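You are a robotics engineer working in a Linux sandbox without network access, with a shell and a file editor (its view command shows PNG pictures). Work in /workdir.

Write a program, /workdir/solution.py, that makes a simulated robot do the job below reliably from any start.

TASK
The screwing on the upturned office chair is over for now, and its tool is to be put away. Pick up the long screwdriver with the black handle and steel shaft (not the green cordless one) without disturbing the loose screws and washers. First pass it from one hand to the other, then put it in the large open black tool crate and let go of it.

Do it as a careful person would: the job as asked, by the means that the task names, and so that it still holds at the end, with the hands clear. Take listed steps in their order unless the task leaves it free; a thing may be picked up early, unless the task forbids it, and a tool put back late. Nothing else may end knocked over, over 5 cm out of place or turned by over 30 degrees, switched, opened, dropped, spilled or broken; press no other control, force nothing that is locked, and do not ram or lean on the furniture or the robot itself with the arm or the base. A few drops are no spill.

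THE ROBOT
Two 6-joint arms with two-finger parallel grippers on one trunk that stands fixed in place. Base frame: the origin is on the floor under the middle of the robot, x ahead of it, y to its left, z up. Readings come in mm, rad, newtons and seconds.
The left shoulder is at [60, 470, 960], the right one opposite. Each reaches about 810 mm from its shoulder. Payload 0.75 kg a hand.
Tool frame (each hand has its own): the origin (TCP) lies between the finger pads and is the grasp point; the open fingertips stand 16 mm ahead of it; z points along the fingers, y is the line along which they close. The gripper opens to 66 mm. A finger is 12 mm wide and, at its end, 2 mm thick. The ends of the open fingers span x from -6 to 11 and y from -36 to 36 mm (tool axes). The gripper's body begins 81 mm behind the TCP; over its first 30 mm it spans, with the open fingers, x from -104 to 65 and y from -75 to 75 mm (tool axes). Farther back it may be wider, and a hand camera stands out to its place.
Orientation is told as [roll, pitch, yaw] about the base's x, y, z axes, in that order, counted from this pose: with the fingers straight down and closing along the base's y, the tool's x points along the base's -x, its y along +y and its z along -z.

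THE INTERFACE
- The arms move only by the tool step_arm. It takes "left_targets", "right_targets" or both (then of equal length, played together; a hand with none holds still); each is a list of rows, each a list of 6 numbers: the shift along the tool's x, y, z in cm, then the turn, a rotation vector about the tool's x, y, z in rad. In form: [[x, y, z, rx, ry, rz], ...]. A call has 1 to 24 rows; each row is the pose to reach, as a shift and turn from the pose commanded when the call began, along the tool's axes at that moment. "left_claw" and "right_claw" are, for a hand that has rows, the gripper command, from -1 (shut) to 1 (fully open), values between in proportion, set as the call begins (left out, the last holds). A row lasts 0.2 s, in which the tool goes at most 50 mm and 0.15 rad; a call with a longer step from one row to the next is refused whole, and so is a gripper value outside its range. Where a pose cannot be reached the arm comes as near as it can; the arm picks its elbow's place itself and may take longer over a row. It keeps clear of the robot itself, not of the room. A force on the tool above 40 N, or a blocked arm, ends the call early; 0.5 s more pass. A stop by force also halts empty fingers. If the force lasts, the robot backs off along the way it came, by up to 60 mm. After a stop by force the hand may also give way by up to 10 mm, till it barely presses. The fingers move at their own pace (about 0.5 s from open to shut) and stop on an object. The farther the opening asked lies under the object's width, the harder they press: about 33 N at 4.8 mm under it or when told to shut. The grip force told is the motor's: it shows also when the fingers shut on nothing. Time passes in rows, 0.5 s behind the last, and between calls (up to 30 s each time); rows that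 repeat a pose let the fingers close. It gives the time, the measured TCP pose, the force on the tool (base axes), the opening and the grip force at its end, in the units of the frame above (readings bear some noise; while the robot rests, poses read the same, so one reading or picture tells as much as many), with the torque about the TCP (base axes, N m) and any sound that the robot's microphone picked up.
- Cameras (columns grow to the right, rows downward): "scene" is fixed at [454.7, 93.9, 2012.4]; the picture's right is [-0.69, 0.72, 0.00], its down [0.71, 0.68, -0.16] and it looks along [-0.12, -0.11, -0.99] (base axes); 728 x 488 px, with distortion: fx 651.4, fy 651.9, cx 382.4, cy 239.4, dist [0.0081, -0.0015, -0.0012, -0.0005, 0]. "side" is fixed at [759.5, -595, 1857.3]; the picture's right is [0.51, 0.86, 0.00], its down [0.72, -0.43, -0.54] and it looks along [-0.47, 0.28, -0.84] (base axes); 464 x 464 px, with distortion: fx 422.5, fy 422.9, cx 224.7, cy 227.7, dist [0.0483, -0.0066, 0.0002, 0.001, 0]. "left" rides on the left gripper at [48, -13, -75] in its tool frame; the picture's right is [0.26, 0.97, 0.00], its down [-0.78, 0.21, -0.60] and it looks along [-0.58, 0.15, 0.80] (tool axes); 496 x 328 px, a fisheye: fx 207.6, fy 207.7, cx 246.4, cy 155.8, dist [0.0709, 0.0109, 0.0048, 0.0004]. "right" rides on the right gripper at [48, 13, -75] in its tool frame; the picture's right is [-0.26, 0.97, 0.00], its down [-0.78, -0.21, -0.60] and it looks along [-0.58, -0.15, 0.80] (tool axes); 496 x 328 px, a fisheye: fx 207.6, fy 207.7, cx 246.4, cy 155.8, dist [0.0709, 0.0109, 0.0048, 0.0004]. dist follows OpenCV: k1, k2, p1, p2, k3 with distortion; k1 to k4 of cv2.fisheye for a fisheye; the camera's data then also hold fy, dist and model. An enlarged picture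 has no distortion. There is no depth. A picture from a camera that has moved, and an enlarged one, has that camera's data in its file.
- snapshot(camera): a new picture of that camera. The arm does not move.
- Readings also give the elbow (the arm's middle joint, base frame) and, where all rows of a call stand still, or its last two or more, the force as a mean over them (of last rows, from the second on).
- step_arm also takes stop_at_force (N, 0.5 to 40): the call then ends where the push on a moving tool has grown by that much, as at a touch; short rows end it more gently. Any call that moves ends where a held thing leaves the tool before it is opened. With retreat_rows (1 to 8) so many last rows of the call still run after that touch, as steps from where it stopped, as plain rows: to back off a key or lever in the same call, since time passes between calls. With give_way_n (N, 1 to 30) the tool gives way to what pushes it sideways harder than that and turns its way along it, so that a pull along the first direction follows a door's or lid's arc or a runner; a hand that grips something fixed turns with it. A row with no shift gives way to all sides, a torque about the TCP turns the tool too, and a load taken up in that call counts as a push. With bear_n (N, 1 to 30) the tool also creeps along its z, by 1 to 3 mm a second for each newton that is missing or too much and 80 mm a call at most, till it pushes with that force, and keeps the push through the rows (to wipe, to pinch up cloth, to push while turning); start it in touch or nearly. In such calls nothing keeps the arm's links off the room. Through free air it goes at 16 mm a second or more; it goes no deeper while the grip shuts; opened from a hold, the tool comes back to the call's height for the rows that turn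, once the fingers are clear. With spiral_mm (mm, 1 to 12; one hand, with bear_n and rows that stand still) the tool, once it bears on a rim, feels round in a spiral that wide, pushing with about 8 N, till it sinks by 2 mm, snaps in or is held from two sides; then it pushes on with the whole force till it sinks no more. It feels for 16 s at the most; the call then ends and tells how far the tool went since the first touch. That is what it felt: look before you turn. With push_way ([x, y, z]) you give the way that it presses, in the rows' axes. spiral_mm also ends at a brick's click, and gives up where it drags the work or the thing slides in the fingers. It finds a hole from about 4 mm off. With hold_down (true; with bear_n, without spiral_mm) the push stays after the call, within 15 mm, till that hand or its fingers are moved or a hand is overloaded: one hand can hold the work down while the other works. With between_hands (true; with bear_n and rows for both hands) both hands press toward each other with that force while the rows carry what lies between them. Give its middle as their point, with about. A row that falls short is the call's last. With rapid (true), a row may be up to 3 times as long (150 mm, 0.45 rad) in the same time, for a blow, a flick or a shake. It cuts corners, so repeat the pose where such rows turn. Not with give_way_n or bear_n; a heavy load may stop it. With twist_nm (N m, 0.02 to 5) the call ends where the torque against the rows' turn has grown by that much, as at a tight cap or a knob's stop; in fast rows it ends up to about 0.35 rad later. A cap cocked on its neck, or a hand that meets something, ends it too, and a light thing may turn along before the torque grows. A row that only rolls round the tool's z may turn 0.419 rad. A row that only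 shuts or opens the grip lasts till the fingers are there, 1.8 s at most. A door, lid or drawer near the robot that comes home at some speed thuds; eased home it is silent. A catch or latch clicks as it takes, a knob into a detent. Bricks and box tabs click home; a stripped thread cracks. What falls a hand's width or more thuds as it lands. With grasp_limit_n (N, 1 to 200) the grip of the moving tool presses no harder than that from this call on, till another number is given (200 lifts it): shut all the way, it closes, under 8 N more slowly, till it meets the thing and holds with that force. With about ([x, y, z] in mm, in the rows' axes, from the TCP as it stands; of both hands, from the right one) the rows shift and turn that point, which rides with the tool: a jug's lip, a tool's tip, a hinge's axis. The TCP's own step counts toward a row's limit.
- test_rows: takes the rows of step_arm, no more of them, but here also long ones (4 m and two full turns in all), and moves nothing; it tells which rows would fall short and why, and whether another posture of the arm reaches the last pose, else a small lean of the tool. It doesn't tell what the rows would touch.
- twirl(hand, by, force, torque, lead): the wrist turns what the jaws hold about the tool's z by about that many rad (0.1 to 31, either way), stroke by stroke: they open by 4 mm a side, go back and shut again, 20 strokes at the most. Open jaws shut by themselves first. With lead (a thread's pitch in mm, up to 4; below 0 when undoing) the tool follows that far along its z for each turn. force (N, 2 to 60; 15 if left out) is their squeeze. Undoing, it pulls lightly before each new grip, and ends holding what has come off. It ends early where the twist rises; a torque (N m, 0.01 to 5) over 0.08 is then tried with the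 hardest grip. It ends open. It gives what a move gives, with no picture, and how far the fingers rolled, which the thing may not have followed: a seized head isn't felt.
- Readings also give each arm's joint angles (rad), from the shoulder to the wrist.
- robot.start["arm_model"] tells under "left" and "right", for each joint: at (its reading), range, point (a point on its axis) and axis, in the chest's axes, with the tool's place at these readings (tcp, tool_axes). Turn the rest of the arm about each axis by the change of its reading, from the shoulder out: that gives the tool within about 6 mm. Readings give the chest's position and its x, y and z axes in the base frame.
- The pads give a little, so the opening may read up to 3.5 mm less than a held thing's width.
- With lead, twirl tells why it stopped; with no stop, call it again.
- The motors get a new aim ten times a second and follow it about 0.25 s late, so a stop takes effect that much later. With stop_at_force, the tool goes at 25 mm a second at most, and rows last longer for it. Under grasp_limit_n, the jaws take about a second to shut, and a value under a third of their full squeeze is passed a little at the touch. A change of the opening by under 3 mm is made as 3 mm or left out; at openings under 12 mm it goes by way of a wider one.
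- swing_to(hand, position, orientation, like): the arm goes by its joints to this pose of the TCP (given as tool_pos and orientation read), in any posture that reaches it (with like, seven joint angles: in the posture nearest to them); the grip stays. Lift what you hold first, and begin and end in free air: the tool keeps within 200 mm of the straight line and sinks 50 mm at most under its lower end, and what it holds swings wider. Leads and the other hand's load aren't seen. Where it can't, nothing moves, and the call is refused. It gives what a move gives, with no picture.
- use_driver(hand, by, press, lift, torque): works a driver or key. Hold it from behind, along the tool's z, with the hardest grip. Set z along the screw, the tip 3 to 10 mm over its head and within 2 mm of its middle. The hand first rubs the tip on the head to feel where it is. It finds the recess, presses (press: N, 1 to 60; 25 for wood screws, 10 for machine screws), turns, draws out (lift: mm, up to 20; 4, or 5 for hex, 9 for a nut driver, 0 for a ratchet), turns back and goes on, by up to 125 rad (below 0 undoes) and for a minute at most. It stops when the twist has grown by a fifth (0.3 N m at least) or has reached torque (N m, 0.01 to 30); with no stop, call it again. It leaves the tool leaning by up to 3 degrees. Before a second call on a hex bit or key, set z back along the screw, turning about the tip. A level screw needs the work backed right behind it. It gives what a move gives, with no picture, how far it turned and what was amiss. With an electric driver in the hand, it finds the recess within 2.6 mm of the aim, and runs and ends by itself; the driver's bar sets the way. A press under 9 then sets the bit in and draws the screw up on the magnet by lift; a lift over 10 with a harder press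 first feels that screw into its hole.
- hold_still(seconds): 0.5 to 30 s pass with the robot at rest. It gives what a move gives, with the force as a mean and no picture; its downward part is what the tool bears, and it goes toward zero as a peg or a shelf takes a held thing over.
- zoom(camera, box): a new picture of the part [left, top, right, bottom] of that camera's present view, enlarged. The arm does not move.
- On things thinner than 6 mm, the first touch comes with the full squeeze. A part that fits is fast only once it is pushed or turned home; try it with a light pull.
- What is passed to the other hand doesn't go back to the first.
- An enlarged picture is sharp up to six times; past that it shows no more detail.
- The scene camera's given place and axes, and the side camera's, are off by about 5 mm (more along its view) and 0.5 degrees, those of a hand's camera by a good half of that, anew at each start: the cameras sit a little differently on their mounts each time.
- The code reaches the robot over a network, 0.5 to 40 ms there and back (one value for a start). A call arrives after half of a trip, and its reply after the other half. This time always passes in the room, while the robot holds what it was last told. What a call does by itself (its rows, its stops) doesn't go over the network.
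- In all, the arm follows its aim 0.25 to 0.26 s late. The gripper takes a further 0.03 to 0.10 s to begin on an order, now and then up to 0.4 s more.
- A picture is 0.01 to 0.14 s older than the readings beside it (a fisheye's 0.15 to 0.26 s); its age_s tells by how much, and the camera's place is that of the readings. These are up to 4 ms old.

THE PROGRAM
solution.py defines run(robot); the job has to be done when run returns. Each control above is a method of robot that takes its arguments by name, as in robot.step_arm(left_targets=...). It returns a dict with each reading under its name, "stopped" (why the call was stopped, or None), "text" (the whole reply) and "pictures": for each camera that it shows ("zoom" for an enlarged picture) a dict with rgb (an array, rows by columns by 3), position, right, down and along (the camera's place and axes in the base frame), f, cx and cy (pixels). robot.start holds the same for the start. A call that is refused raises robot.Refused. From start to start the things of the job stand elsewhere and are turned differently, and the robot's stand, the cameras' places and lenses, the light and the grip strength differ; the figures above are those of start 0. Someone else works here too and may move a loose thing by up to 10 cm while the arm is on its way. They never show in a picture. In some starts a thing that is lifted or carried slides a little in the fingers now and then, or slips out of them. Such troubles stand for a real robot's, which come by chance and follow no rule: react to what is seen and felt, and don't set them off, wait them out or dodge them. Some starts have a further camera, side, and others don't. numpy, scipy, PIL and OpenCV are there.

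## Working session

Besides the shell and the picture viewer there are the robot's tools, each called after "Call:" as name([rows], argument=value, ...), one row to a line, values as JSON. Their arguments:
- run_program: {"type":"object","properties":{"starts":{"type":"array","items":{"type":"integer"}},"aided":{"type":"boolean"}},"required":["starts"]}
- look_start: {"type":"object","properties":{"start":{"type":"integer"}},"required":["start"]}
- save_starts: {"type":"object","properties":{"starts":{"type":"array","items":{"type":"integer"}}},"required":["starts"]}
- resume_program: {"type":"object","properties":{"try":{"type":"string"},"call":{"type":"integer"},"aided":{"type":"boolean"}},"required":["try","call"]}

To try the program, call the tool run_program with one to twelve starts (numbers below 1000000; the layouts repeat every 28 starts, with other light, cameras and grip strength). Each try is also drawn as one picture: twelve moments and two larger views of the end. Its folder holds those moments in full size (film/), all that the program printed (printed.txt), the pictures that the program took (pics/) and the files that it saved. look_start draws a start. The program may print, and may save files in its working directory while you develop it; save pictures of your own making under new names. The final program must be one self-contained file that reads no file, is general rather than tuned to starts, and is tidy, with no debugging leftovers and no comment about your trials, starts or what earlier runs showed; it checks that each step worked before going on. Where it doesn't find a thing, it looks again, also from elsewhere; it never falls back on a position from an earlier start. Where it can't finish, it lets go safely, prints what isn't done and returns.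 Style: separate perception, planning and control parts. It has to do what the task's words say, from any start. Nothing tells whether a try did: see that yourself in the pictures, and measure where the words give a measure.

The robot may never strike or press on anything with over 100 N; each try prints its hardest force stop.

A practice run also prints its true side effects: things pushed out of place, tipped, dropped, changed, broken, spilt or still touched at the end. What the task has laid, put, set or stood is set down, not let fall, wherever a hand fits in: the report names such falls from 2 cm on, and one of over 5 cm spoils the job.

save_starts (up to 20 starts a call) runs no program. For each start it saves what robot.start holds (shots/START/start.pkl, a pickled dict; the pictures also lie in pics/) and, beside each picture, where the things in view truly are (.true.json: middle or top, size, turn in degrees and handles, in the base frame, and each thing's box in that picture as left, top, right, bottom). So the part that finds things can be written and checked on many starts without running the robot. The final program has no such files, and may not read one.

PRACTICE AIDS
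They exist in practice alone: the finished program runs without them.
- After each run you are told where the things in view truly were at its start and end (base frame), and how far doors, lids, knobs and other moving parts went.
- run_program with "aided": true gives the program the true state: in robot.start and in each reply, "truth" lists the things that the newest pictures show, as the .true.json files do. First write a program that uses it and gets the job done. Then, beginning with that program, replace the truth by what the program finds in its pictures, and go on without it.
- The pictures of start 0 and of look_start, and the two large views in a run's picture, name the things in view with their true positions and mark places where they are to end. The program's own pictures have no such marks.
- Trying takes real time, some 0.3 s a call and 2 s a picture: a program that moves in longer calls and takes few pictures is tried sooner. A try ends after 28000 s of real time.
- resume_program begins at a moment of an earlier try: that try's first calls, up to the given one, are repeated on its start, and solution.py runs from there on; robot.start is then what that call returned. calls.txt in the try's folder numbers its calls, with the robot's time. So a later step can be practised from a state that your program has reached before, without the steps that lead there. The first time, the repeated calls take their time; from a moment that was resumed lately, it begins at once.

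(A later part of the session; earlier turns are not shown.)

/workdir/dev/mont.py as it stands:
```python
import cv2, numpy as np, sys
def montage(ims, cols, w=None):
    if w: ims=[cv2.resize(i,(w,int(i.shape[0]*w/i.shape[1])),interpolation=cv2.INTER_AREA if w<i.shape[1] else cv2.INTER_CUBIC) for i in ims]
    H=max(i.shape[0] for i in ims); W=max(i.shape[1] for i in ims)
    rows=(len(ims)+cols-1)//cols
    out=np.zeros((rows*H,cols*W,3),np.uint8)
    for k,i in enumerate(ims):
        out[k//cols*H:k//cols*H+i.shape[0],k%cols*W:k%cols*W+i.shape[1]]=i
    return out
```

```bash
cd /workdir && grep -v " to \[" runs/013_start31/trace.txt | head -40 | cut -c1-200
```

```text
  0 PRINT FAULT {'kind': 'resume', 'armed': False}
  6    Chair 0.65 [ 766.6 -199.2] -0
  6    Crate 1.06 [299.   87.6] 90
  6 ==== done survey time 118.6
  7    found 0.77 [386. 124. 770.] az -100 el -2 | 0.57 [ 363. -105.  766.] az 180 el -2 | 0.55 [403. -63. 768.] az 90 el -2
  8    fit 0.64 [386. 123. 769.] az -100 el -4  | moved 6 | true [385. 113. 771.] az -100 el -3
  8    plan_pick -1 [386. 123. 768.] az -100 el -2 s86 f-1 roll 28 pitch -10 depth 13.2 open 33 cost 33
  8    plan_pick 1 [386. 123. 768.] az -100 el -2 s86 f1 roll -32 pitch 0 depth 12.1 open 33 cost 16
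  9 left grip 66 -> 66.1 0.0 F [ 7. -0.  2.]
  9    plan_pick 1 [386. 123. 768.] az -100 el -2 s86 f1 roll -32 pitch 0 depth 12.1 open 33 cost 16
 13    fit 0.48 [388. 116. 754.] az -97 el 1 left s85 y-8.7 z107.2 yaw 4 pitch 0 | moved 19 | true [385. 113. 771.] az -100 el -3
 13    found 0.53 [394. 133. 751.] az -89 el -5 | 0.49 [389. 112. 751.] az -93 el -1 | 0.46 [386. 100. 760.] az -93 el -3
 13    plan_pick 1 [394. 133. 768.] az -89 el -2 s33 f1 roll -32 pitch 0 depth 13.5 open 45 cost 50
 13 PRINT Setback: the left hand cannot get at the screwdriver.
 18    found 0.78 [387. 124. 767.] az -100 el -3 | 0.56 [ 362. -105.  767.] az 179 el -2 | 0.55 [403. -63. 770.] az 90 el -3
 19    fit 0.46 [ 362. -105.  767.] az 180 el -2  | moved 1 | true [385. 113. 771.] az -100 el -3
 20    fit 0.42 [397. -65. 770.] az 88 el -2  | moved 8 | true [385. 113. 771.] az -100 el -3
 21    fit 0.38 [188.  53. 765.] az -87 el -3  | moved 4 | true [385. 113. 771.] az -100 el -3
 22    fit 0.39 [188.  90. 762.] az -87 el -3  | moved 5 | true [385. 113. 771.] az -100 el -3
 23    found 0.50 [290. 295. 766.] az -177 el -2 | 0.50 [352. 295. 771.] az -177 el -2 | 0.50 [ 287. -151.  767.] az -172 el -1
 24    fit 0.34 [294. 297. 765.] az -177 el -1  | moved 4 | true [385. 113. 771.] az -100 el -3
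 25    fit 0.33 [353. 297. 769.] az -177 el -2  | moved 4 | true [385. 113. 771.] az -100 el -3
 26    fit 0.37 [ 289. -149.  767.] az -172 el -2  | moved 4 | true [385. 113. 771.] az -100 el -3
 27    fit 0.32 [400. -70. 766.] az 84 el -3  | moved 7 | true [385. 113. 771.] az -100 el -3
 29    found 0.52 [ 816. -419.  831.] az 70 el 1 | 0.45 [ 957. -482.  781.] az 12 el -8 | 0.44 [ 772. -453.  844.] az -22 el -5
 31    found 0.50 [407. 132. 758.] az -88 el -4 | 0.43 [401. -60. 761.] az 88 el -1 | 0.43 [409. -22. 752.] az 84 el -8
 33    found 0.70 [390. 110. 773.] az -102 el -2 | 0.49 [ 799. -438.  828.] az 72 el -0 | 0.48 [ 479. -207.  771.] az 93 el -5
 33    plan_pick -1 [390. 110. 768.] az -102 el -2 s86 f-1 roll 32 pitch -10 depth 14.2 open 33 cost 33
 33    plan_pick 1 [390. 110. 768.] az -102 el -2 s86 f1 roll -32 pitch 0 depth 12.1 open 33 cost 22
 35 left grip 66 -> 66.1 0.1 F [ 2. -0.  0.]
 35    plan_pick 1 [390. 110. 768.] az -102 el -2 s86 f1 roll -32 pitch 0 depth 12.1 open 33 cost 22
 39    fit 0.45 [392. 111. 743.] az -96 el 2 left s92 y-15.2 z115.9 yaw 6 pitch -0 | moved 28 | true [385. 113. 771.] az -100 el -3
 39    found 0.45 [389. 115. 750.] az -93 el 1 | 0.45 [391.  88. 749.] az -90 el -7 | 0.37 [412. -46. 760.] az 91 el -0
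 39 PRINT Setback: the screwdriver was not where it had been seen.
 44    found 0.77 [386. 124. 771.] az -100 el -2 | 0.57 [ 362. -105.  768.] az 179 el -2 | 0.54 [403. -63. 769.] az 90 el -2
 45    fit 0.44 [ 363. -105.  766.] az 180 el -2  | moved 2 | true [385. 113. 771.] az -100 el -3
 46    fit 0.42 [397. -63. 769.] az 88 el -2  | moved 9 | true [385. 113. 771.] az -100 el -3
 47    fit 0.37 [189.  45. 763.] az -87 el -2  | moved 6 | true [385. 113. 771.] az -100 el -3
 48    fit 0.38 [188. -38. 765.] az 86 el -2  | moved 4 | true [385. 113. 771.] az -100 el -3
 49    found 0.52 [341. 295. 762.] az -177 el -1 | 0.50 [ 287. -152.  767.] az -172 el -1 | 0.50 [402. -66. 769.] az 87 el -3
```

```bash
cd /workdir && ls runs/013_start31/pics | head -30 | tr '\n' ' '; python - <<'EOF'
import sys,glob,cv2; sys.path.insert(0,'/workdir/dev')
from mont import montage
fs=sorted(glob.glob('/workdir/runs/013_start31/fit_008*'))+sorted(glob.glob('/workdir/runs/013_start31/fit_013*'))+sorted(glob.glob('/workdir/runs/013_start31/fit_039*'))+sorted(glob.glob('/workdir/runs/012_start31/fit_067*'))
cv2.imwrite('/workdir/dev/v.png',montage([cv2.imread(f) for f in fs],2,740))
EOF
```

```text
081_scene.json 081_scene.png 082_side.json 082_side.png 083_scene.json 083_scene.png 084_zoom.json 084_zoom.png 091_left.json 091_left.png 098_scene.json 098_scene.png 099_zoom.json 099_zoom.png 100_zoom.json 100_zoom.png 101_zoom.json 101_zoom.png 102_zoom.json 102_zoom.png 104_side.json 104_side.png 105_zoom.json 105_zoom.png 106_zoom.json 106_zoom.png 107_zoom.json 107_zoom.png 108_zoom.json 108_zoom.png 
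```

View /workdir/dev/v.png

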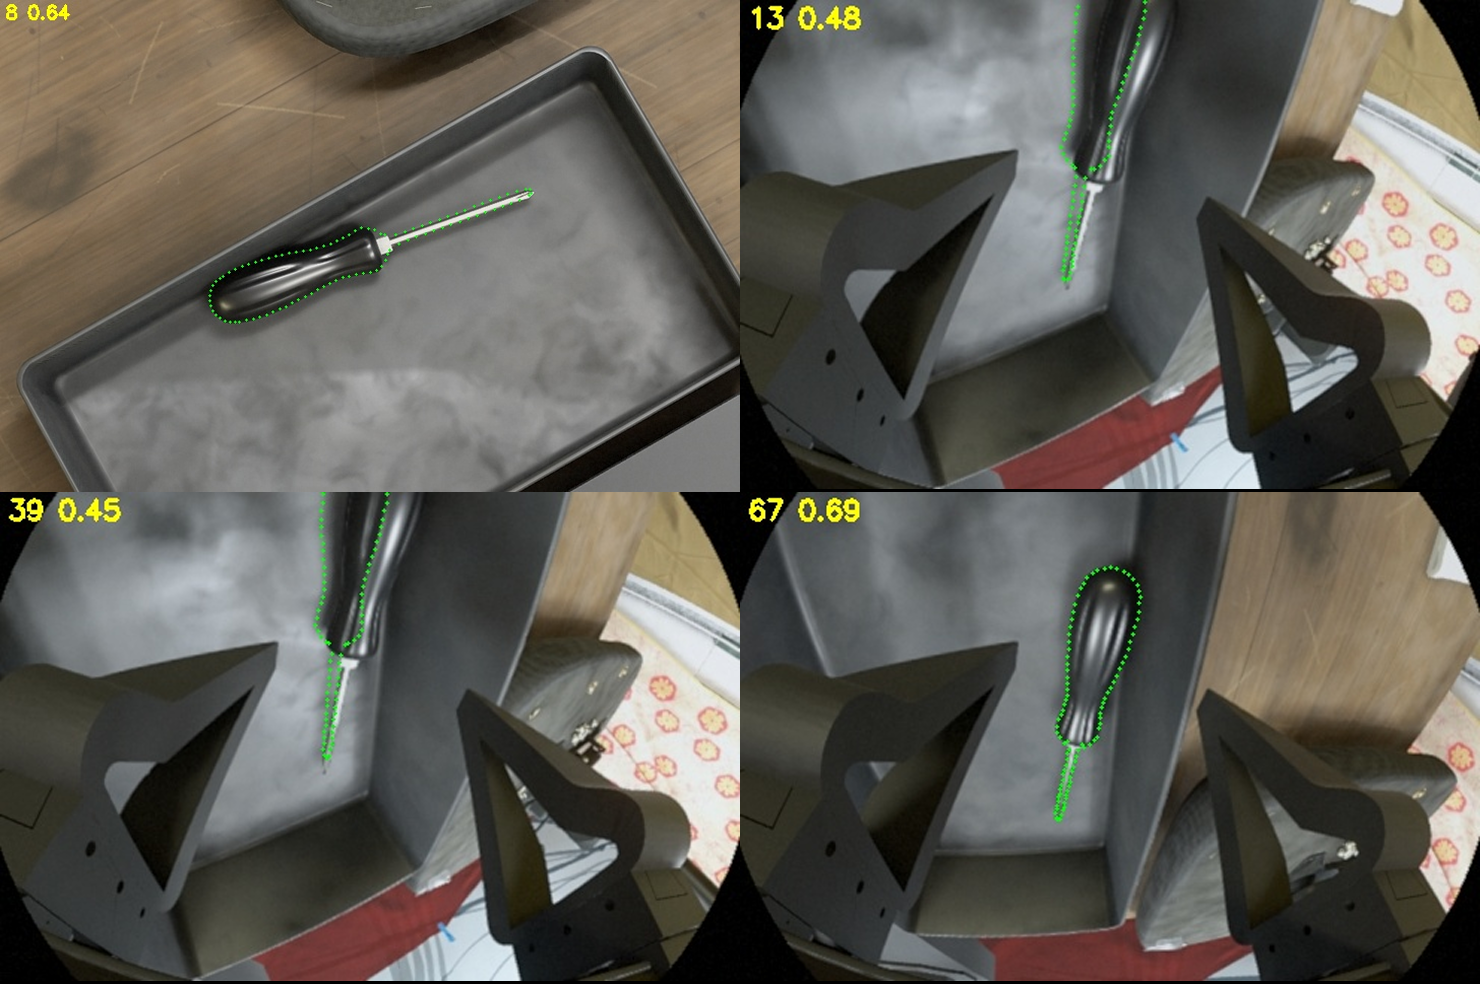

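```bash
cd /workdir && ls && wc -l src/*.py && cat dev/build.sh && cat src/a_head.py src/b_driver.py src/b_more.py
```

```text
dev
pics
runs
shots
solution.py
src
start0
   80 src/a_head.py
   46 src/b_driver.py
  104 src/b_more.py
  143 src/c_view.py
   97 src/d_see_driver.py
  102 src/e_search.py
   61 src/exp1.py
   64 src/exp2.py
   52 src/exp_base.py
   54 src/exp_base2.py
  174 src/f_plan.py
  428 src/g_control.py
 1405 total
cd /workdir; cat src/[a-z]_*.py > dev/core.py
if [ "$1" = dev ]; then cat dev/core.py dev/trace.py > solution.py; fi
if [ "$1" = final ]; then cp dev/core.py solution.py; fi
if [ "$1" = faults ]; then cat dev/core.py dev/trace.py dev/faults.py > solution.py; echo "FAULTS = $2" >> solution.py; fi
"""Take the black screwdriver off the upturned chair, pass it from hand to hand and lay it in the crate.

The file has five parts: geometry, the shapes of things, perception, planning and control.
Lengths are in mm, angles in rad; a pose is a 4 x 4 matrix in the robot's base frame.
"""
import itertools
from dataclasses import dataclass, replace

import cv2
import numpy as np
from scipy.spatial.transform import Rotation

# ---------------------------------------------------------------------------------------------
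# Geometry
# ---------------------------------------------------------------------------------------------

UP, LEVEL = np.array([0.0, 0.0, 1.0]), np.array([1.0, 1.0, 0.0])
FINGERS_DOWN = np.diag([-1.0, 1.0, -1.0])
DEG = np.pi / 180


def norm(v):
    return np.sqrt(np.einsum("...i,...i->...", v, v))


def dot(a, b):
    return np.einsum("...i,...i->...", a, b)


def unit(v):
    v = np.asarray(v, float)
    return v / (norm(v)[..., None] + 1e-12)


def heading(yaw):
    """Level unit vectors at these angles from the base's x."""
    return np.stack([np.cos(yaw), np.sin(yaw), np.zeros_like(yaw)], -1)


def turn(vector):
    return Rotation.from_rotvec(vector).as_matrix()


def make_pose(axes, origin):
    pose = np.eye(4)
    pose[:3, :3], pose[:3, 3] = axes, origin
    return pose


def tool_pose(origin, roll=0.0, pitch=0.0, yaw=0.0):
    return make_pose(Rotation.from_euler("xyz", [roll, pitch, yaw]).as_matrix() @ FINGERS_DOWN, origin)


def shifted(pose, base=(0, 0, 0), own=(0, 0, 0)):
    """The pose moved along the base's axes and along its own."""
    return make_pose(pose[:3, :3], pose[:3, 3] + base + pose[:3, :3] @ own)


def to_base(pose, points):
    return np.asarray(points) @ pose[:3, :3].T + pose[:3, 3]


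def to_local(pose, points):
    return (np.asarray(points) - pose[:3, 3]) @ pose[:3, :3]


def offset(start, goal):
    """Shift and rotation vector that lead from start to goal, in start's axes."""
    return to_local(start, goal[:3, 3]), Rotation.from_matrix(start[:3, :3].T @ goal[:3, :3]).as_rotvec()


def between(start, goal, share):
    shift, rotation = offset(start, goal)
    return start @ make_pose(turn(share * rotation), share * shift)


def distance_to_segment(points, a, b):
    share = np.clip(dot(points - a, b - a) / (dot(b - a, b - a) + 1e-9), 0, 1)
    return norm(points - a - share[..., None] * (b - a))



# ---------------------------------------------------------------------------------------------
# The shapes of things
# ---------------------------------------------------------------------------------------------

TABLE = 750.0
PLATFORM, PLATFORM_EDGE = 835.0, 170.0


@dataclass(frozen=True)
class Driver:
    """The screwdriver: the butt of its handle and the direction to its tip."""
    butt: np.ndarray
    axis: np.ndarray

    # A station is a distance from the butt.
    LENGTH, HANDLE, BELLY, WAIST = 222.0, 118.0, 33.0, 86.0
    PROFILE = np.array([[0, 0], [1, 5.5], [4, 10.5], [8, 13.6], [15, 16.0], [22, 17.1], [30, 17.4], [45, 16.8],
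                        [60, 14.8], [75, 12.4], [85, 11.5], [95, 12.6], [108, 14.8], [113, 13.8], [117, 9.0],
                        [118, 5.2], [124.5, 5.2], [125, 3.0], [217, 3.0], [222, 0.5]])
    # Lying on a level top: the height of its axis at the butt, and the slope towards the tip.
    REST_HEIGHT, REST_SLOPE = 16.8, -0.035

    @classmethod
    def radius(cls, station):
        return np.interp(station, *cls.PROFILE.T)

    @classmethod
    def lying(cls, place, way, station):
        """On a level top, with this station over the place."""
        axis = unit(unit(way * LEVEL) + cls.REST_SLOPE * UP)
        return cls(place - station * axis * LEVEL + cls.REST_HEIGHT * UP, axis)

    def at(self, station):
        return self.butt + np.asarray(station, float)[..., None] * self.axis

    def moved(self, pose):
        return Driver(to_base(pose, self.butt), pose[:3, :3] @ self.axis)

    def seen_from(self, pose):
        return self.moved(np.linalg.inv(pose))

    def gap(self, other):
        """How far apart the two lie, at the worse end."""
        return norm(self.at([0, self.LENGTH]) - other.at([0, self.LENGTH])).max()


def wire(corners, step=14.0):
    """Rows of a point and the direction there, along a chain of corners."""
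    corners, rows = np.asarray(corners, float), []
    for a, b in zip(corners[:-1], corners[1:]):
        count = max(1, round(norm(b - a) / step))
        rows += [np.r_[a + (k + 0.5) / count * (b - a), unit(b - a)] for k in range(count)]
    return np.array(rows)


def ring(corners, z):
    return [[x, y, z] for x, y in [*corners, corners[0]]]


def rectangle(x, y, z):
    return ring([(x, y), (-x, y), (-x, -y), (x, -y)], z)


def distance_to_block(beside, above):
    """From how far a point lies beside a block and how far above it; below zero inside."""
    return np.hypot(np.maximum(beside, 0), np.maximum(above, 0)) + np.minimum(np.maximum(beside, above), 0)


@dataclass(frozen=True)
class Crate:
    """The tool crate. Its frame lies in the middle of its rim, with x along it."""
    pose: np.ndarray

    HALF_LENGTH, HALF_WIDTH, DEPTH = 208.0, 108.0, 97.0
    HEIGHT, NEAREST, TURNS = TABLE + 100, PLATFORM_EDGE + 80, np.arange(0, 180, 3) * DEG
    OUTLINE = wire(rectangle(209, 109, 0))
    WIRE = np.vstack([OUTLINE, wire(rectangle(206, 106, -DEPTH), 28)]
                     + [wire(edge, 25) for edge in zip(rectangle(207, 107, -DEPTH)[:4], rectangle(207, 107, 0))])

    def beyond_edge(self, points):
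        """How far outside the walls, seen from above; below zero inside."""
        return (np.abs(to_local(self.pose, points)[..., :2]) - [self.HALF_LENGTH, self.HALF_WIDTH]).max(-1)

    def contains(self, driver):
        ends = driver.at([0, Driver.LENGTH])
        return self.beyond_edge(ends).max() < 10 and ends[:, 2].max() < self.HEIGHT - 20

    def distance(self, points, own_side):
        """All that lies under the rim, across a wall from the point own_side, counts as solid."""
        beside = self.beyond_edge(points) * np.sign(self.beyond_edge(own_side))
        return distance_to_block(beside - 2, to_local(self.pose, points)[..., 2])


@dataclass(frozen=True)
class Chair:
    """The upturned chair. Its frame lies on the seat under the gas lift, with x towards the backrest."""
    pose: np.ndarray

    EDGE = [(-303, 0), (-301, 100), (-295, 170), (-280, 210), (-250, 230), (-200, 238), (-120, 232), (-20, 218),
            (70, 203), (145, 188), (178, 168), (195, 135), (199, 80), (202, -100), (199, -170), (188, -210),
            (160, -232), (100, -241), (0, -250), (-80, -252), (-160, -248), (-230, -240), (-268, -222),
            (-286, -190), (-297, -140), (-302, -70)]
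    PLATE = [(123, 62), (112, -108), (80, -107), (62, -78), (20, -52), (-70, -50), (-95, -65), (-115, -94),
             (-140, -92), (-128, 104), (-102, 104), (-83, 70), (-55, 51), (20, 48), (60, 40), (90, 62)]
    HEIGHT, NEAREST, TURNS = TABLE + 75, PLATFORM_EDGE + 300, np.arange(-180, 180, 3) * DEG
    OUTLINE = WIRE = np.vstack([wire(ring(EDGE, 0)), wire(ring(PLATE, 0))])
    # What stands on the seat, as two ends and a radius: knob, housing, lever, gas lift, legs and castors.
    LEGS = heading((64.5 + 72 * np.arange(5)) * DEG)
    RODS = ([([-80, 6, 15], [-80, 6, 85], 38), ([-60, 3, 15], [25, -3, 15], 48),
             ([25, -50, 37], [17, -255, 37], 10), ([0, 0, 25], [0, 0, 375], 26)]
            + [(380 * UP, 300 * leg + 405 * UP, 26) for leg in LEGS]
            + [(310 * leg + 420 * UP, 310 * leg + 455 * UP, 40) for leg in LEGS])

    def rods(self):
        return [(to_base(self.pose, [a, b]), radius) for a, b, radius in self.RODS]

    def beyond_edge(self, points):
        """How far outside the seat, seen from above; below zero inside."""
        corners = np.array(self.EDGE, float)
        outward = unit(np.roll(corners, -1, 0) - corners) @ [[0, 1], [-1, 0]]
        return (to_local(self.pose, points)[..., :2] @ outward.T - dot(corners, outward)).max(-1)

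    def distance(self, points):
        return np.min([distance_to_block(self.beyond_edge(points), points[..., 2] - self.HEIGHT)]
                      + [distance_to_segment(points, *ends) - radius for ends, radius in self.rods()], 0)


@dataclass(frozen=True)
class Room:
    chair: Chair
    crate: Crate

    TOPS = (Chair.HEIGHT, Crate.HEIGHT - Crate.DEPTH, TABLE)

    def top(self, points):
        """The height of what a thing would lie on there."""
        return np.select([self.chair.beyond_edge(points) < 0, self.crate.beyond_edge(points) < 0,
                          points[..., 0] < PLATFORM_EDGE], [Chair.HEIGHT, Crate.HEIGHT - Crate.DEPTH, PLATFORM], TABLE)

    def distance(self, points, own_side):
        return np.min([self.chair.distance(points), self.crate.distance(points, own_side), points[..., 2] - TABLE,
                       distance_to_block(points[..., 0] - PLATFORM_EDGE, points[..., 2] - PLATFORM)], 0)

    def settle(self, driver):
        """The screwdriver laid flat on the top under it, unless it plainly leans on something."""
        middle = driver.at(Driver.HANDLE / 2)
        flat = Driver.lying(middle * LEVEL + self.top(middle) * UP, driver.axis, Driver.HANDLE / 2)
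        return flat if flat.gap(driver) < 35 else driver
```

```bash
cd /workdir && cat src/g_control.py
```

```text
# ---------------------------------------------------------------------------------------------
# Control
# ---------------------------------------------------------------------------------------------

class Setback(Exception):
    """A step did not work; it may be tried again."""


class Rig:
    """The robot, its latest readings and its cameras."""

    def __init__(self, robot):
        self.robot, self.readings = robot, robot.start
        self.fixed = [name for name in ("scene", "side") if name in robot.start["pictures"]]

    def step(self, **arguments):
        try:
            self.readings = self.robot.step_arm(**arguments)
        except self.robot.Refused as refusal:
            raise Setback(f"a move was refused: {refusal}") from None
        return self.readings["stopped"]

    def view(self, camera):
        return View(self.robot.snapshot(camera=camera)["pictures"][camera])

    def close_up(self, camera, view, driver):
        """An enlarged picture of where the camera's view shows the screwdriver."""
        middle = driver.at(Driver.LENGTH / 2)
        pixel, half = view.project(middle), 160 * view.focal[0] / norm(middle - view.eye)
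        pixel = np.clip(pixel, half, view.size - half)
        box = [int(edge) for edge in (*(pixel - half), *(pixel + half))]
        return View(self.robot.zoom(camera=camera, box=box)["pictures"]["zoom"])


class Hand:
    """One hand. held is the screwdriver in its frame, while it has it."""

    def __init__(self, rig, name, side):
        self.rig, self.name, self.held = rig, name, None
        self.arm = Arm(side, rig.readings["chest position"])

    def reading(self, name):
        return self.rig.readings[f"{self.name}_{name}"]

    @property
    def pose(self):
        return tool_pose(self.reading("tool_pos"), *self.reading("orientation"))

    @property
    def width(self):
        return self.reading("width")

    def rows(self, rows, **options):
        stopped = self.rig.step(**{f"{self.name}_targets": np.asarray(rows, float).tolist()}, **options)
        self.check_hold()
        return stopped

    def check_hold(self):
        if self.held is not None and self.width < 2:
            self.held = None
            raise Setback(f"the screwdriver slipped out of the {self.name} hand")

    def go(self, goal, pace=30.0, **options):
        """Ease along a straight line, by at most pace mm a row. Tells why it was stopped, if it was."""
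        for _ in range(4):
            shift, rotation = offset(self.pose, goal)
            needed = int(np.ceil(1.5 * max(norm(shift) / pace, norm(rotation) / 0.09))) + 1
            count = min(needed, 23)
            time = np.minimum(np.arange(1, count + 2) / count, 1)[:, None]
            stopped = self.rows(count / needed * time ** 2 * (3 - 2 * time) * np.r_[shift / 10, rotation], **options)
            if stopped or count == needed:
                return stopped

    def move(self, goal, pace=30.0, within=np.inf):
        """Go through free air. The joints stick, so what is missing is asked for again."""
        for _ in range(6):
            stopped = self.go(goal, pace)
            if stopped and not self.feels_only_friction():
                break
            if not stopped and norm(offset(self.pose, goal)[0]) < within:
                return
        if stopped:
            raise Setback(f"the {self.name} arm was stopped: {stopped}")

    def feels_only_friction(self):
        """A stretched arm reads the friction in its joints as a large force along its length."""
        reach, force = self.arm.joints(self.pose[None])[1][0] - self.arm.shoulder, np.array(self.reading("wrist_force"))
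        return norm(reach) > 0.95 * Arm.EASY_REACH and norm(np.cross(unit(reach), force)) < 0.3 * norm(force)

    def travel(self, goal, room, within=np.inf):
        *via, goal = plan_route(self.arm, self.pose, goal, hand_balls(self.width, self.held), room)
        for pose in via:
            self.move(pose, within=20)
        self.move(goal, within=within)

    def grip(self, opening):
        self.rows(np.zeros((4, 6)), **{f"{self.name}_claw": float(2 * opening / OPEN - 1)})

    def let_go(self, opening=OPEN):
        self.held = None
        self.grip(opening)

    def sink(self, lowest):
        """Let the hand creep down till it, or what it holds, rests on something. Tells whether it does."""
        still = 0
        while still < 2 and self.pose[2, 3] > lowest:
            before = self.pose
            self.rows(np.zeros((10, 6)), bear_n=2, push_way=(-UP @ before[:3, :3]).tolist())
            still = still + 1 if before[2, 3] - self.pose[2, 3] < 1.5 else 0
        self.go(shifted(self.pose, 8 * UP))  # Takes the load off; the joints stick, so the hand stays.
        return still == 2

    def view(self):
        view = self.rig.view(self.name)
        hide_fingers(view, self.pose, self.width)
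        return view

    def look(self, guess, doubt):
        """The screwdriver as this hand's camera shows it, up to about doubt mm from the guess, and the score."""
        return fit_driver(self.view(), guess, self.pose[:3, :3], [doubt] * 3, [1 + doubt / 3] * 3)

    def look_at_held(self):
        """Measure anew how the screwdriver sits in the fingers; it may have slid."""
        view, pose = self.view(), self.pose
        guess = self.held.moved(pose)
        driver, score = fit_driver(view, guess, pose[:3, :3], [7, 1, 3], [0, 6, 1])
        if score < CLEAR:
            slid, slid_score = fit_driver(view, guess, pose[:3, :3], [15, 1, 10], [0, 20, 1])
            if slid_score > score + 0.1:
                driver, score = slid, slid_score
        if score > LIKELY:
            self.held = driver.seen_from(pose)

    def take(self, driver):
        """Shut the fingers on the screwdriver. Tells whether they have its handle."""
        self.grip(0)
        if not 16 < self.width < 2 * Driver.radius(Driver.BELLY) + 2:
            return False
        seen = driver.seen_from(self.pose)
        self.held = Driver(seen.butt * [1, 0, 1], unit(seen.axis * [1, 0, 1]))
        return True


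class Job:
    """The steps of the task. Each begins from wherever the hands are."""

    def __init__(self, robot):
        self.rig = Rig(robot)
        self.right, self.left = self.hands = Hand(self.rig, "right", -1), Hand(self.rig, "left", 1)
        self.room = None
        self.receiver = None
        self.laid = None
        self.tops = (Chair.HEIGHT,)
        self.mistaken = []

    @property
    def holder(self):
        return next((hand for hand in self.hands if hand.held is not None), None)

    def rest(self, hand):
        if apart(hand.pose, hand.arm.rest):
            hand.travel(hand.arm.rest, self.room)

    # Looking round

    def clear_the_view(self):
        """Draw both hands back from the table's things, then take them aside."""
        for hand in self.hands:
            pose, rest = hand.pose, hand.arm.rest
            if pose[0, 3] > rest[0, 3] + 20:
                hand.move(shifted(pose, [rest[0, 3] - pose[0, 3], 0, 0]))
            hand.move(rest, within=20)

    def survey(self):
        """Find the chair and the crate, if need be with the hands' cameras too."""
        self.clear_the_view()
        views, found = [self.rig.view(camera) for camera in self.rig.fixed], []
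        for kind, enough in ((Chair, 0.3), (Crate, 0.4)):
            thing, score = find_furniture(views, kind)
            for hand in self.hands:
                if score < enough:
                    for pose in look_outs(hand.arm)[:2]:
                        hand.move(pose)
                        views.append(hand.view())
                    hand.move(hand.arm.rest)
                    thing, score = find_furniture(views, kind)
            if score < enough:
                raise Setback(f"the {kind.__name__.lower()} was not found")
            found.append(thing)
        self.room = Room(*found)

    def follow_crate(self):
        """Look for the crate again. Tells whether it has been moved."""
        crate, score = find_furniture([self.rig.view(camera) for camera in self.rig.fixed], Crate)
        if score < 0.35:
            return False
        shift, rotation = offset(self.room.crate.pose, crate.pose)
        if norm(shift) > 130:
            return False
        self.room = replace(self.room, crate=crate)
        return norm(shift) > 20 or abs(np.sin(norm(rotation))) > 0.1

    def new(self, findings):
        """The findings that have not proved wrong before, the best first."""
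        return sorted((finding for finding in findings if all(finding[0].gap(wrong) > 40 for wrong in self.mistaken)),
                      key=lambda finding: -finding[1])

    def locate_driver(self):
        """Where the screwdriver lies: by the fixed cameras, else by the hands'."""
        for hand in self.hands:
            self.rest(hand)
        findings = []
        for camera in self.rig.fixed:
            view = self.rig.view(camera)
            hide_chair(view, self.room.chair)
            for guess, _ in self.new(find_driver(view, self.room, self.tops, 4))[:1 + len(self.tops)]:
                close = self.rig.close_up(camera, view, guess)
                hide_chair(close, self.room.chair)
                findings = self.new(findings + [fit_lying(close, guess, 4)])
                if findings and findings[0][1] > CLEAR:
                    return findings[0][0]
        for hand in self.hands:
            for pose in look_outs(hand.arm):
                hand.travel(pose, self.room)
                findings = self.new(findings + find_driver(hand.view(), self.room, self.tops, 10))
                if findings and findings[0][1] > CLEAR:
                    return findings[0][0]
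            self.rest(hand)
        self.tops = Room.TOPS
        if not findings or findings[0][1] < LIKELY:
            raise Setback("the screwdriver was not found")
        return findings[0][0]

    # Picking up

    def pick_up(self):
        lying = self.room.settle(self.locate_driver())
        costs = {hand: plan_pick(hand.arm, lying, self.room)[1] for hand in self.hands}
        hand = self.receiver or min(costs, key=costs.get)
        if self.receiver and self.room.crate.contains(lying) and costs[hand] > EASY:
            print("The screwdriver has fallen into the crate, too near a wall to be taken up and set down again.")
            self.laid = lying
            return
        self.rest(self.left if hand is self.right else self.right)
        grasp, driver = self.hover_over(hand, lying)
        try:
            driver = self.close_in(hand, grasp, driver)
            if not hand.take(driver):
                hand.grip(grasp.opening)
                raise Setback("the fingers missed the handle")
            self.tops, self.mistaken = Room.TOPS, []
        finally:
            hand.move(shifted(grasp.pose(driver), own=[0, 0, -HOVER]), 10, within=25)

    def hover_over(self, hand, lying):
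        """Bring the hand over the screwdriver, wherever that lies by then. Gives the grasp and what the hand sees."""
        hand.grip(OPEN)
        driver, parts = None, ()
        for _ in range(5):
            grasp, cost = plan_pick(hand.arm, lying, self.room, parts)
            if cost > DOABLE:
                self.mistaken.append(lying)
                raise Setback(f"the {hand.name} hand cannot get at the screwdriver")
            above = shifted(grasp.pose(lying), own=[0, 0, -HOVER])
            if driver is not None and not apart(hand.pose, above, 35):
                return grasp, driver
            hand.travel(above, self.room)
            view = hand.view()
            driver, score = fit_lying(view, lying, 10)
            if score < CLEAR:
                driver, score = max([(driver, score)] + find_driver(view, self.room, self.tops, 10, lying),
                                    key=lambda finding: finding[1])
            if score < LIKELY:
                self.mistaken.append(lying)
                break
            lying, parts = self.room.settle(driver), find_small_parts(view, driver)
        raise Setback("the screwdriver was not where it had been seen")

    def close_in(self, hand, grasp, driver):
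        """Bring the open fingers round the handle, looking on the way. Gives the screwdriver as last seen."""
        hand.grip(grasp.opening)
        for back, pace in ((48, 12), (30, 8), (14, 5)):
            for _ in range(3):
                hand.move(shifted(grasp.pose(driver), own=[0, 0, -back]), pace)
                driver, score = hand.look(driver, 4)
                if score < LIKELY:
                    raise Setback("the screwdriver went out of sight")
                miss = offset(hand.pose, grasp.pose(driver))[0]
                if abs(miss[0]) < 3 + back / 6 and abs(miss[1]) < 1.5 + back / 8:
                    break
        for _ in range(3):
            if hand.go(grasp.pose(driver), 4) or offset(hand.pose, grasp.pose(driver))[0][2] < 2.5:
                break
        driver, _ = hand.look(driver, 3)
        if offset(hand.pose, grasp.pose(driver))[0][2] + grasp.depth > 17:
            raise Setback("the fingers did not get round the handle")
        return driver

    # Passing

    def pass_over(self):
        giver = self.holder
        taker = self.left if giver is self.right else self.right
        self.rest(taker)
        taker.grip(OPEN)
        giver.look_at_held()
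        offer, _ = plan_pass(giver.arm, giver.held)
        giver.travel(offer, self.room, within=10)
        giver.look_at_held()
        _, grasp = plan_pass(giver.arm, giver.held)
        try:
            driver = self.reach_for(taker, giver, grasp)
            if not taker.take(driver):
                raise Setback("the second hand missed the handle")
        except Setback:
            taker.let_go()
            taker.move(shifted(taker.pose, own=[0, 0, -HOVER]), 12)
            raise
        giver.let_go()
        try:
            taker.check_hold()
            self.receiver = taker
        finally:
            giver.move(shifted(giver.pose, own=[0, 0, -HOVER]), 12)
            self.rest(giver)

    def reach_for(self, taker, giver, grasp):
        """Bring the open fingers round the offered handle, by their own camera."""
        driver, doubt = giver.held.moved(giver.pose), 15
        for own, pace, within in (([45, 0, -100], 30, 25), ([25, 0, -62], 15, 12), ([0, 0, -34], 10, 6), ([0, 0, 0], 8, 4)):
            for _ in range(4):
                taker.move(shifted(grasp.pose(driver), own=own), pace, within)
                giver.check_hold()
                seen, score = taker.look(driver, doubt)
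                if score < FAINT:
                    doubt = 15
                    continue
                driver, doubt = seen, 3
                if norm(offset(taker.pose, shifted(grasp.pose(driver), own=own))[0] * [0.5, 1, 1]) < within + 1:
                    break
            else:
                raise Setback("the second hand could not be brought to the handle")
        return driver

    # Laying down

    def lay_down(self):
        hand = self.holder
        hand.look_at_held()
        self.follow_crate()
        for _ in range(3):
            pose, _ = plan_laying(hand.arm, hand.held, self.room)
            hand.travel(shifted(pose, (TRAVEL_HEIGHT - pose[2, 3]) * UP), self.room, within=10)
            if not self.follow_crate():
                break
        hand.look_at_held()
        crate, score = fit_wire(hand.view(), self.room.crate, [18, 18, 10], [3, 3, 4])
        if score < 0.2:
            crate = self.room.crate
        pose, _ = plan_laying(hand.arm, hand.held, replace(self.room, crate=crate))
        try:
            hand.move(shifted(pose, 120 * UP), 15, within=8)
            hand.move(shifted(pose, 30 * UP), 12, within=12)
            if not hand.sink(pose[2, 3] - 30) or hand.pose[2, 3] > pose[2, 3] + 25:
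                raise Setback("the screwdriver did not come to rest on the crate's floor")
            self.laid = hand.held.moved(hand.pose)
            hand.let_go(hand.width + 18)
        finally:
            hand.move(shifted(pose, 130 * UP), 12, within=25)

    def confirm(self):
        """Take the hands away, and see that the screwdriver lies in the crate."""
        self.receiver.grip(OPEN)
        driver, score = fit_lying(self.receiver.view(), self.laid, 10)
        for hand in self.hands:
            self.rest(hand)
        if score < CLEAR or not self.room.crate.contains(driver):
            self.follow_crate()
            if not self.room.crate.contains(self.locate_driver()):
                self.laid = None
                raise Setback("the screwdriver does not lie in the crate")

    # The whole

    def carry_on(self):
        if self.room is None:
            self.survey()
        if self.holder is None and self.laid is None:
            self.pick_up()
        if self.receiver is None:
            self.pass_over()
        if self.laid is None:
            self.lay_down()
        self.confirm()

    def give_up(self):
        """Put down what a hand still holds, and take the hands away."""
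        hand = self.holder
        if hand is not None:
            try:
                self.lay_down()
            except Setback:
                if hand.held is not None:
                    hand.sink(TABLE)
                    hand.let_go(46)
        if self.room is not None:
            for hand in self.hands:
                self.rest(hand)


def run(robot):
    job = Job(robot)
    for _ in range(10):
        try:
            job.carry_on()
        except Setback as setback:
            print(f"Setback: {setback}.")
        else:
            print("Done: the screwdriver was passed to the other hand and lies in the crate.")
            return
    print("Not done: the screwdriver was not " + ("" if job.receiver else "passed to the other hand and ")
          + "seen to lie in the crate.")
    try:
        job.give_up()
    except Setback as setback:
        print(f"Setback: {setback}.")
```

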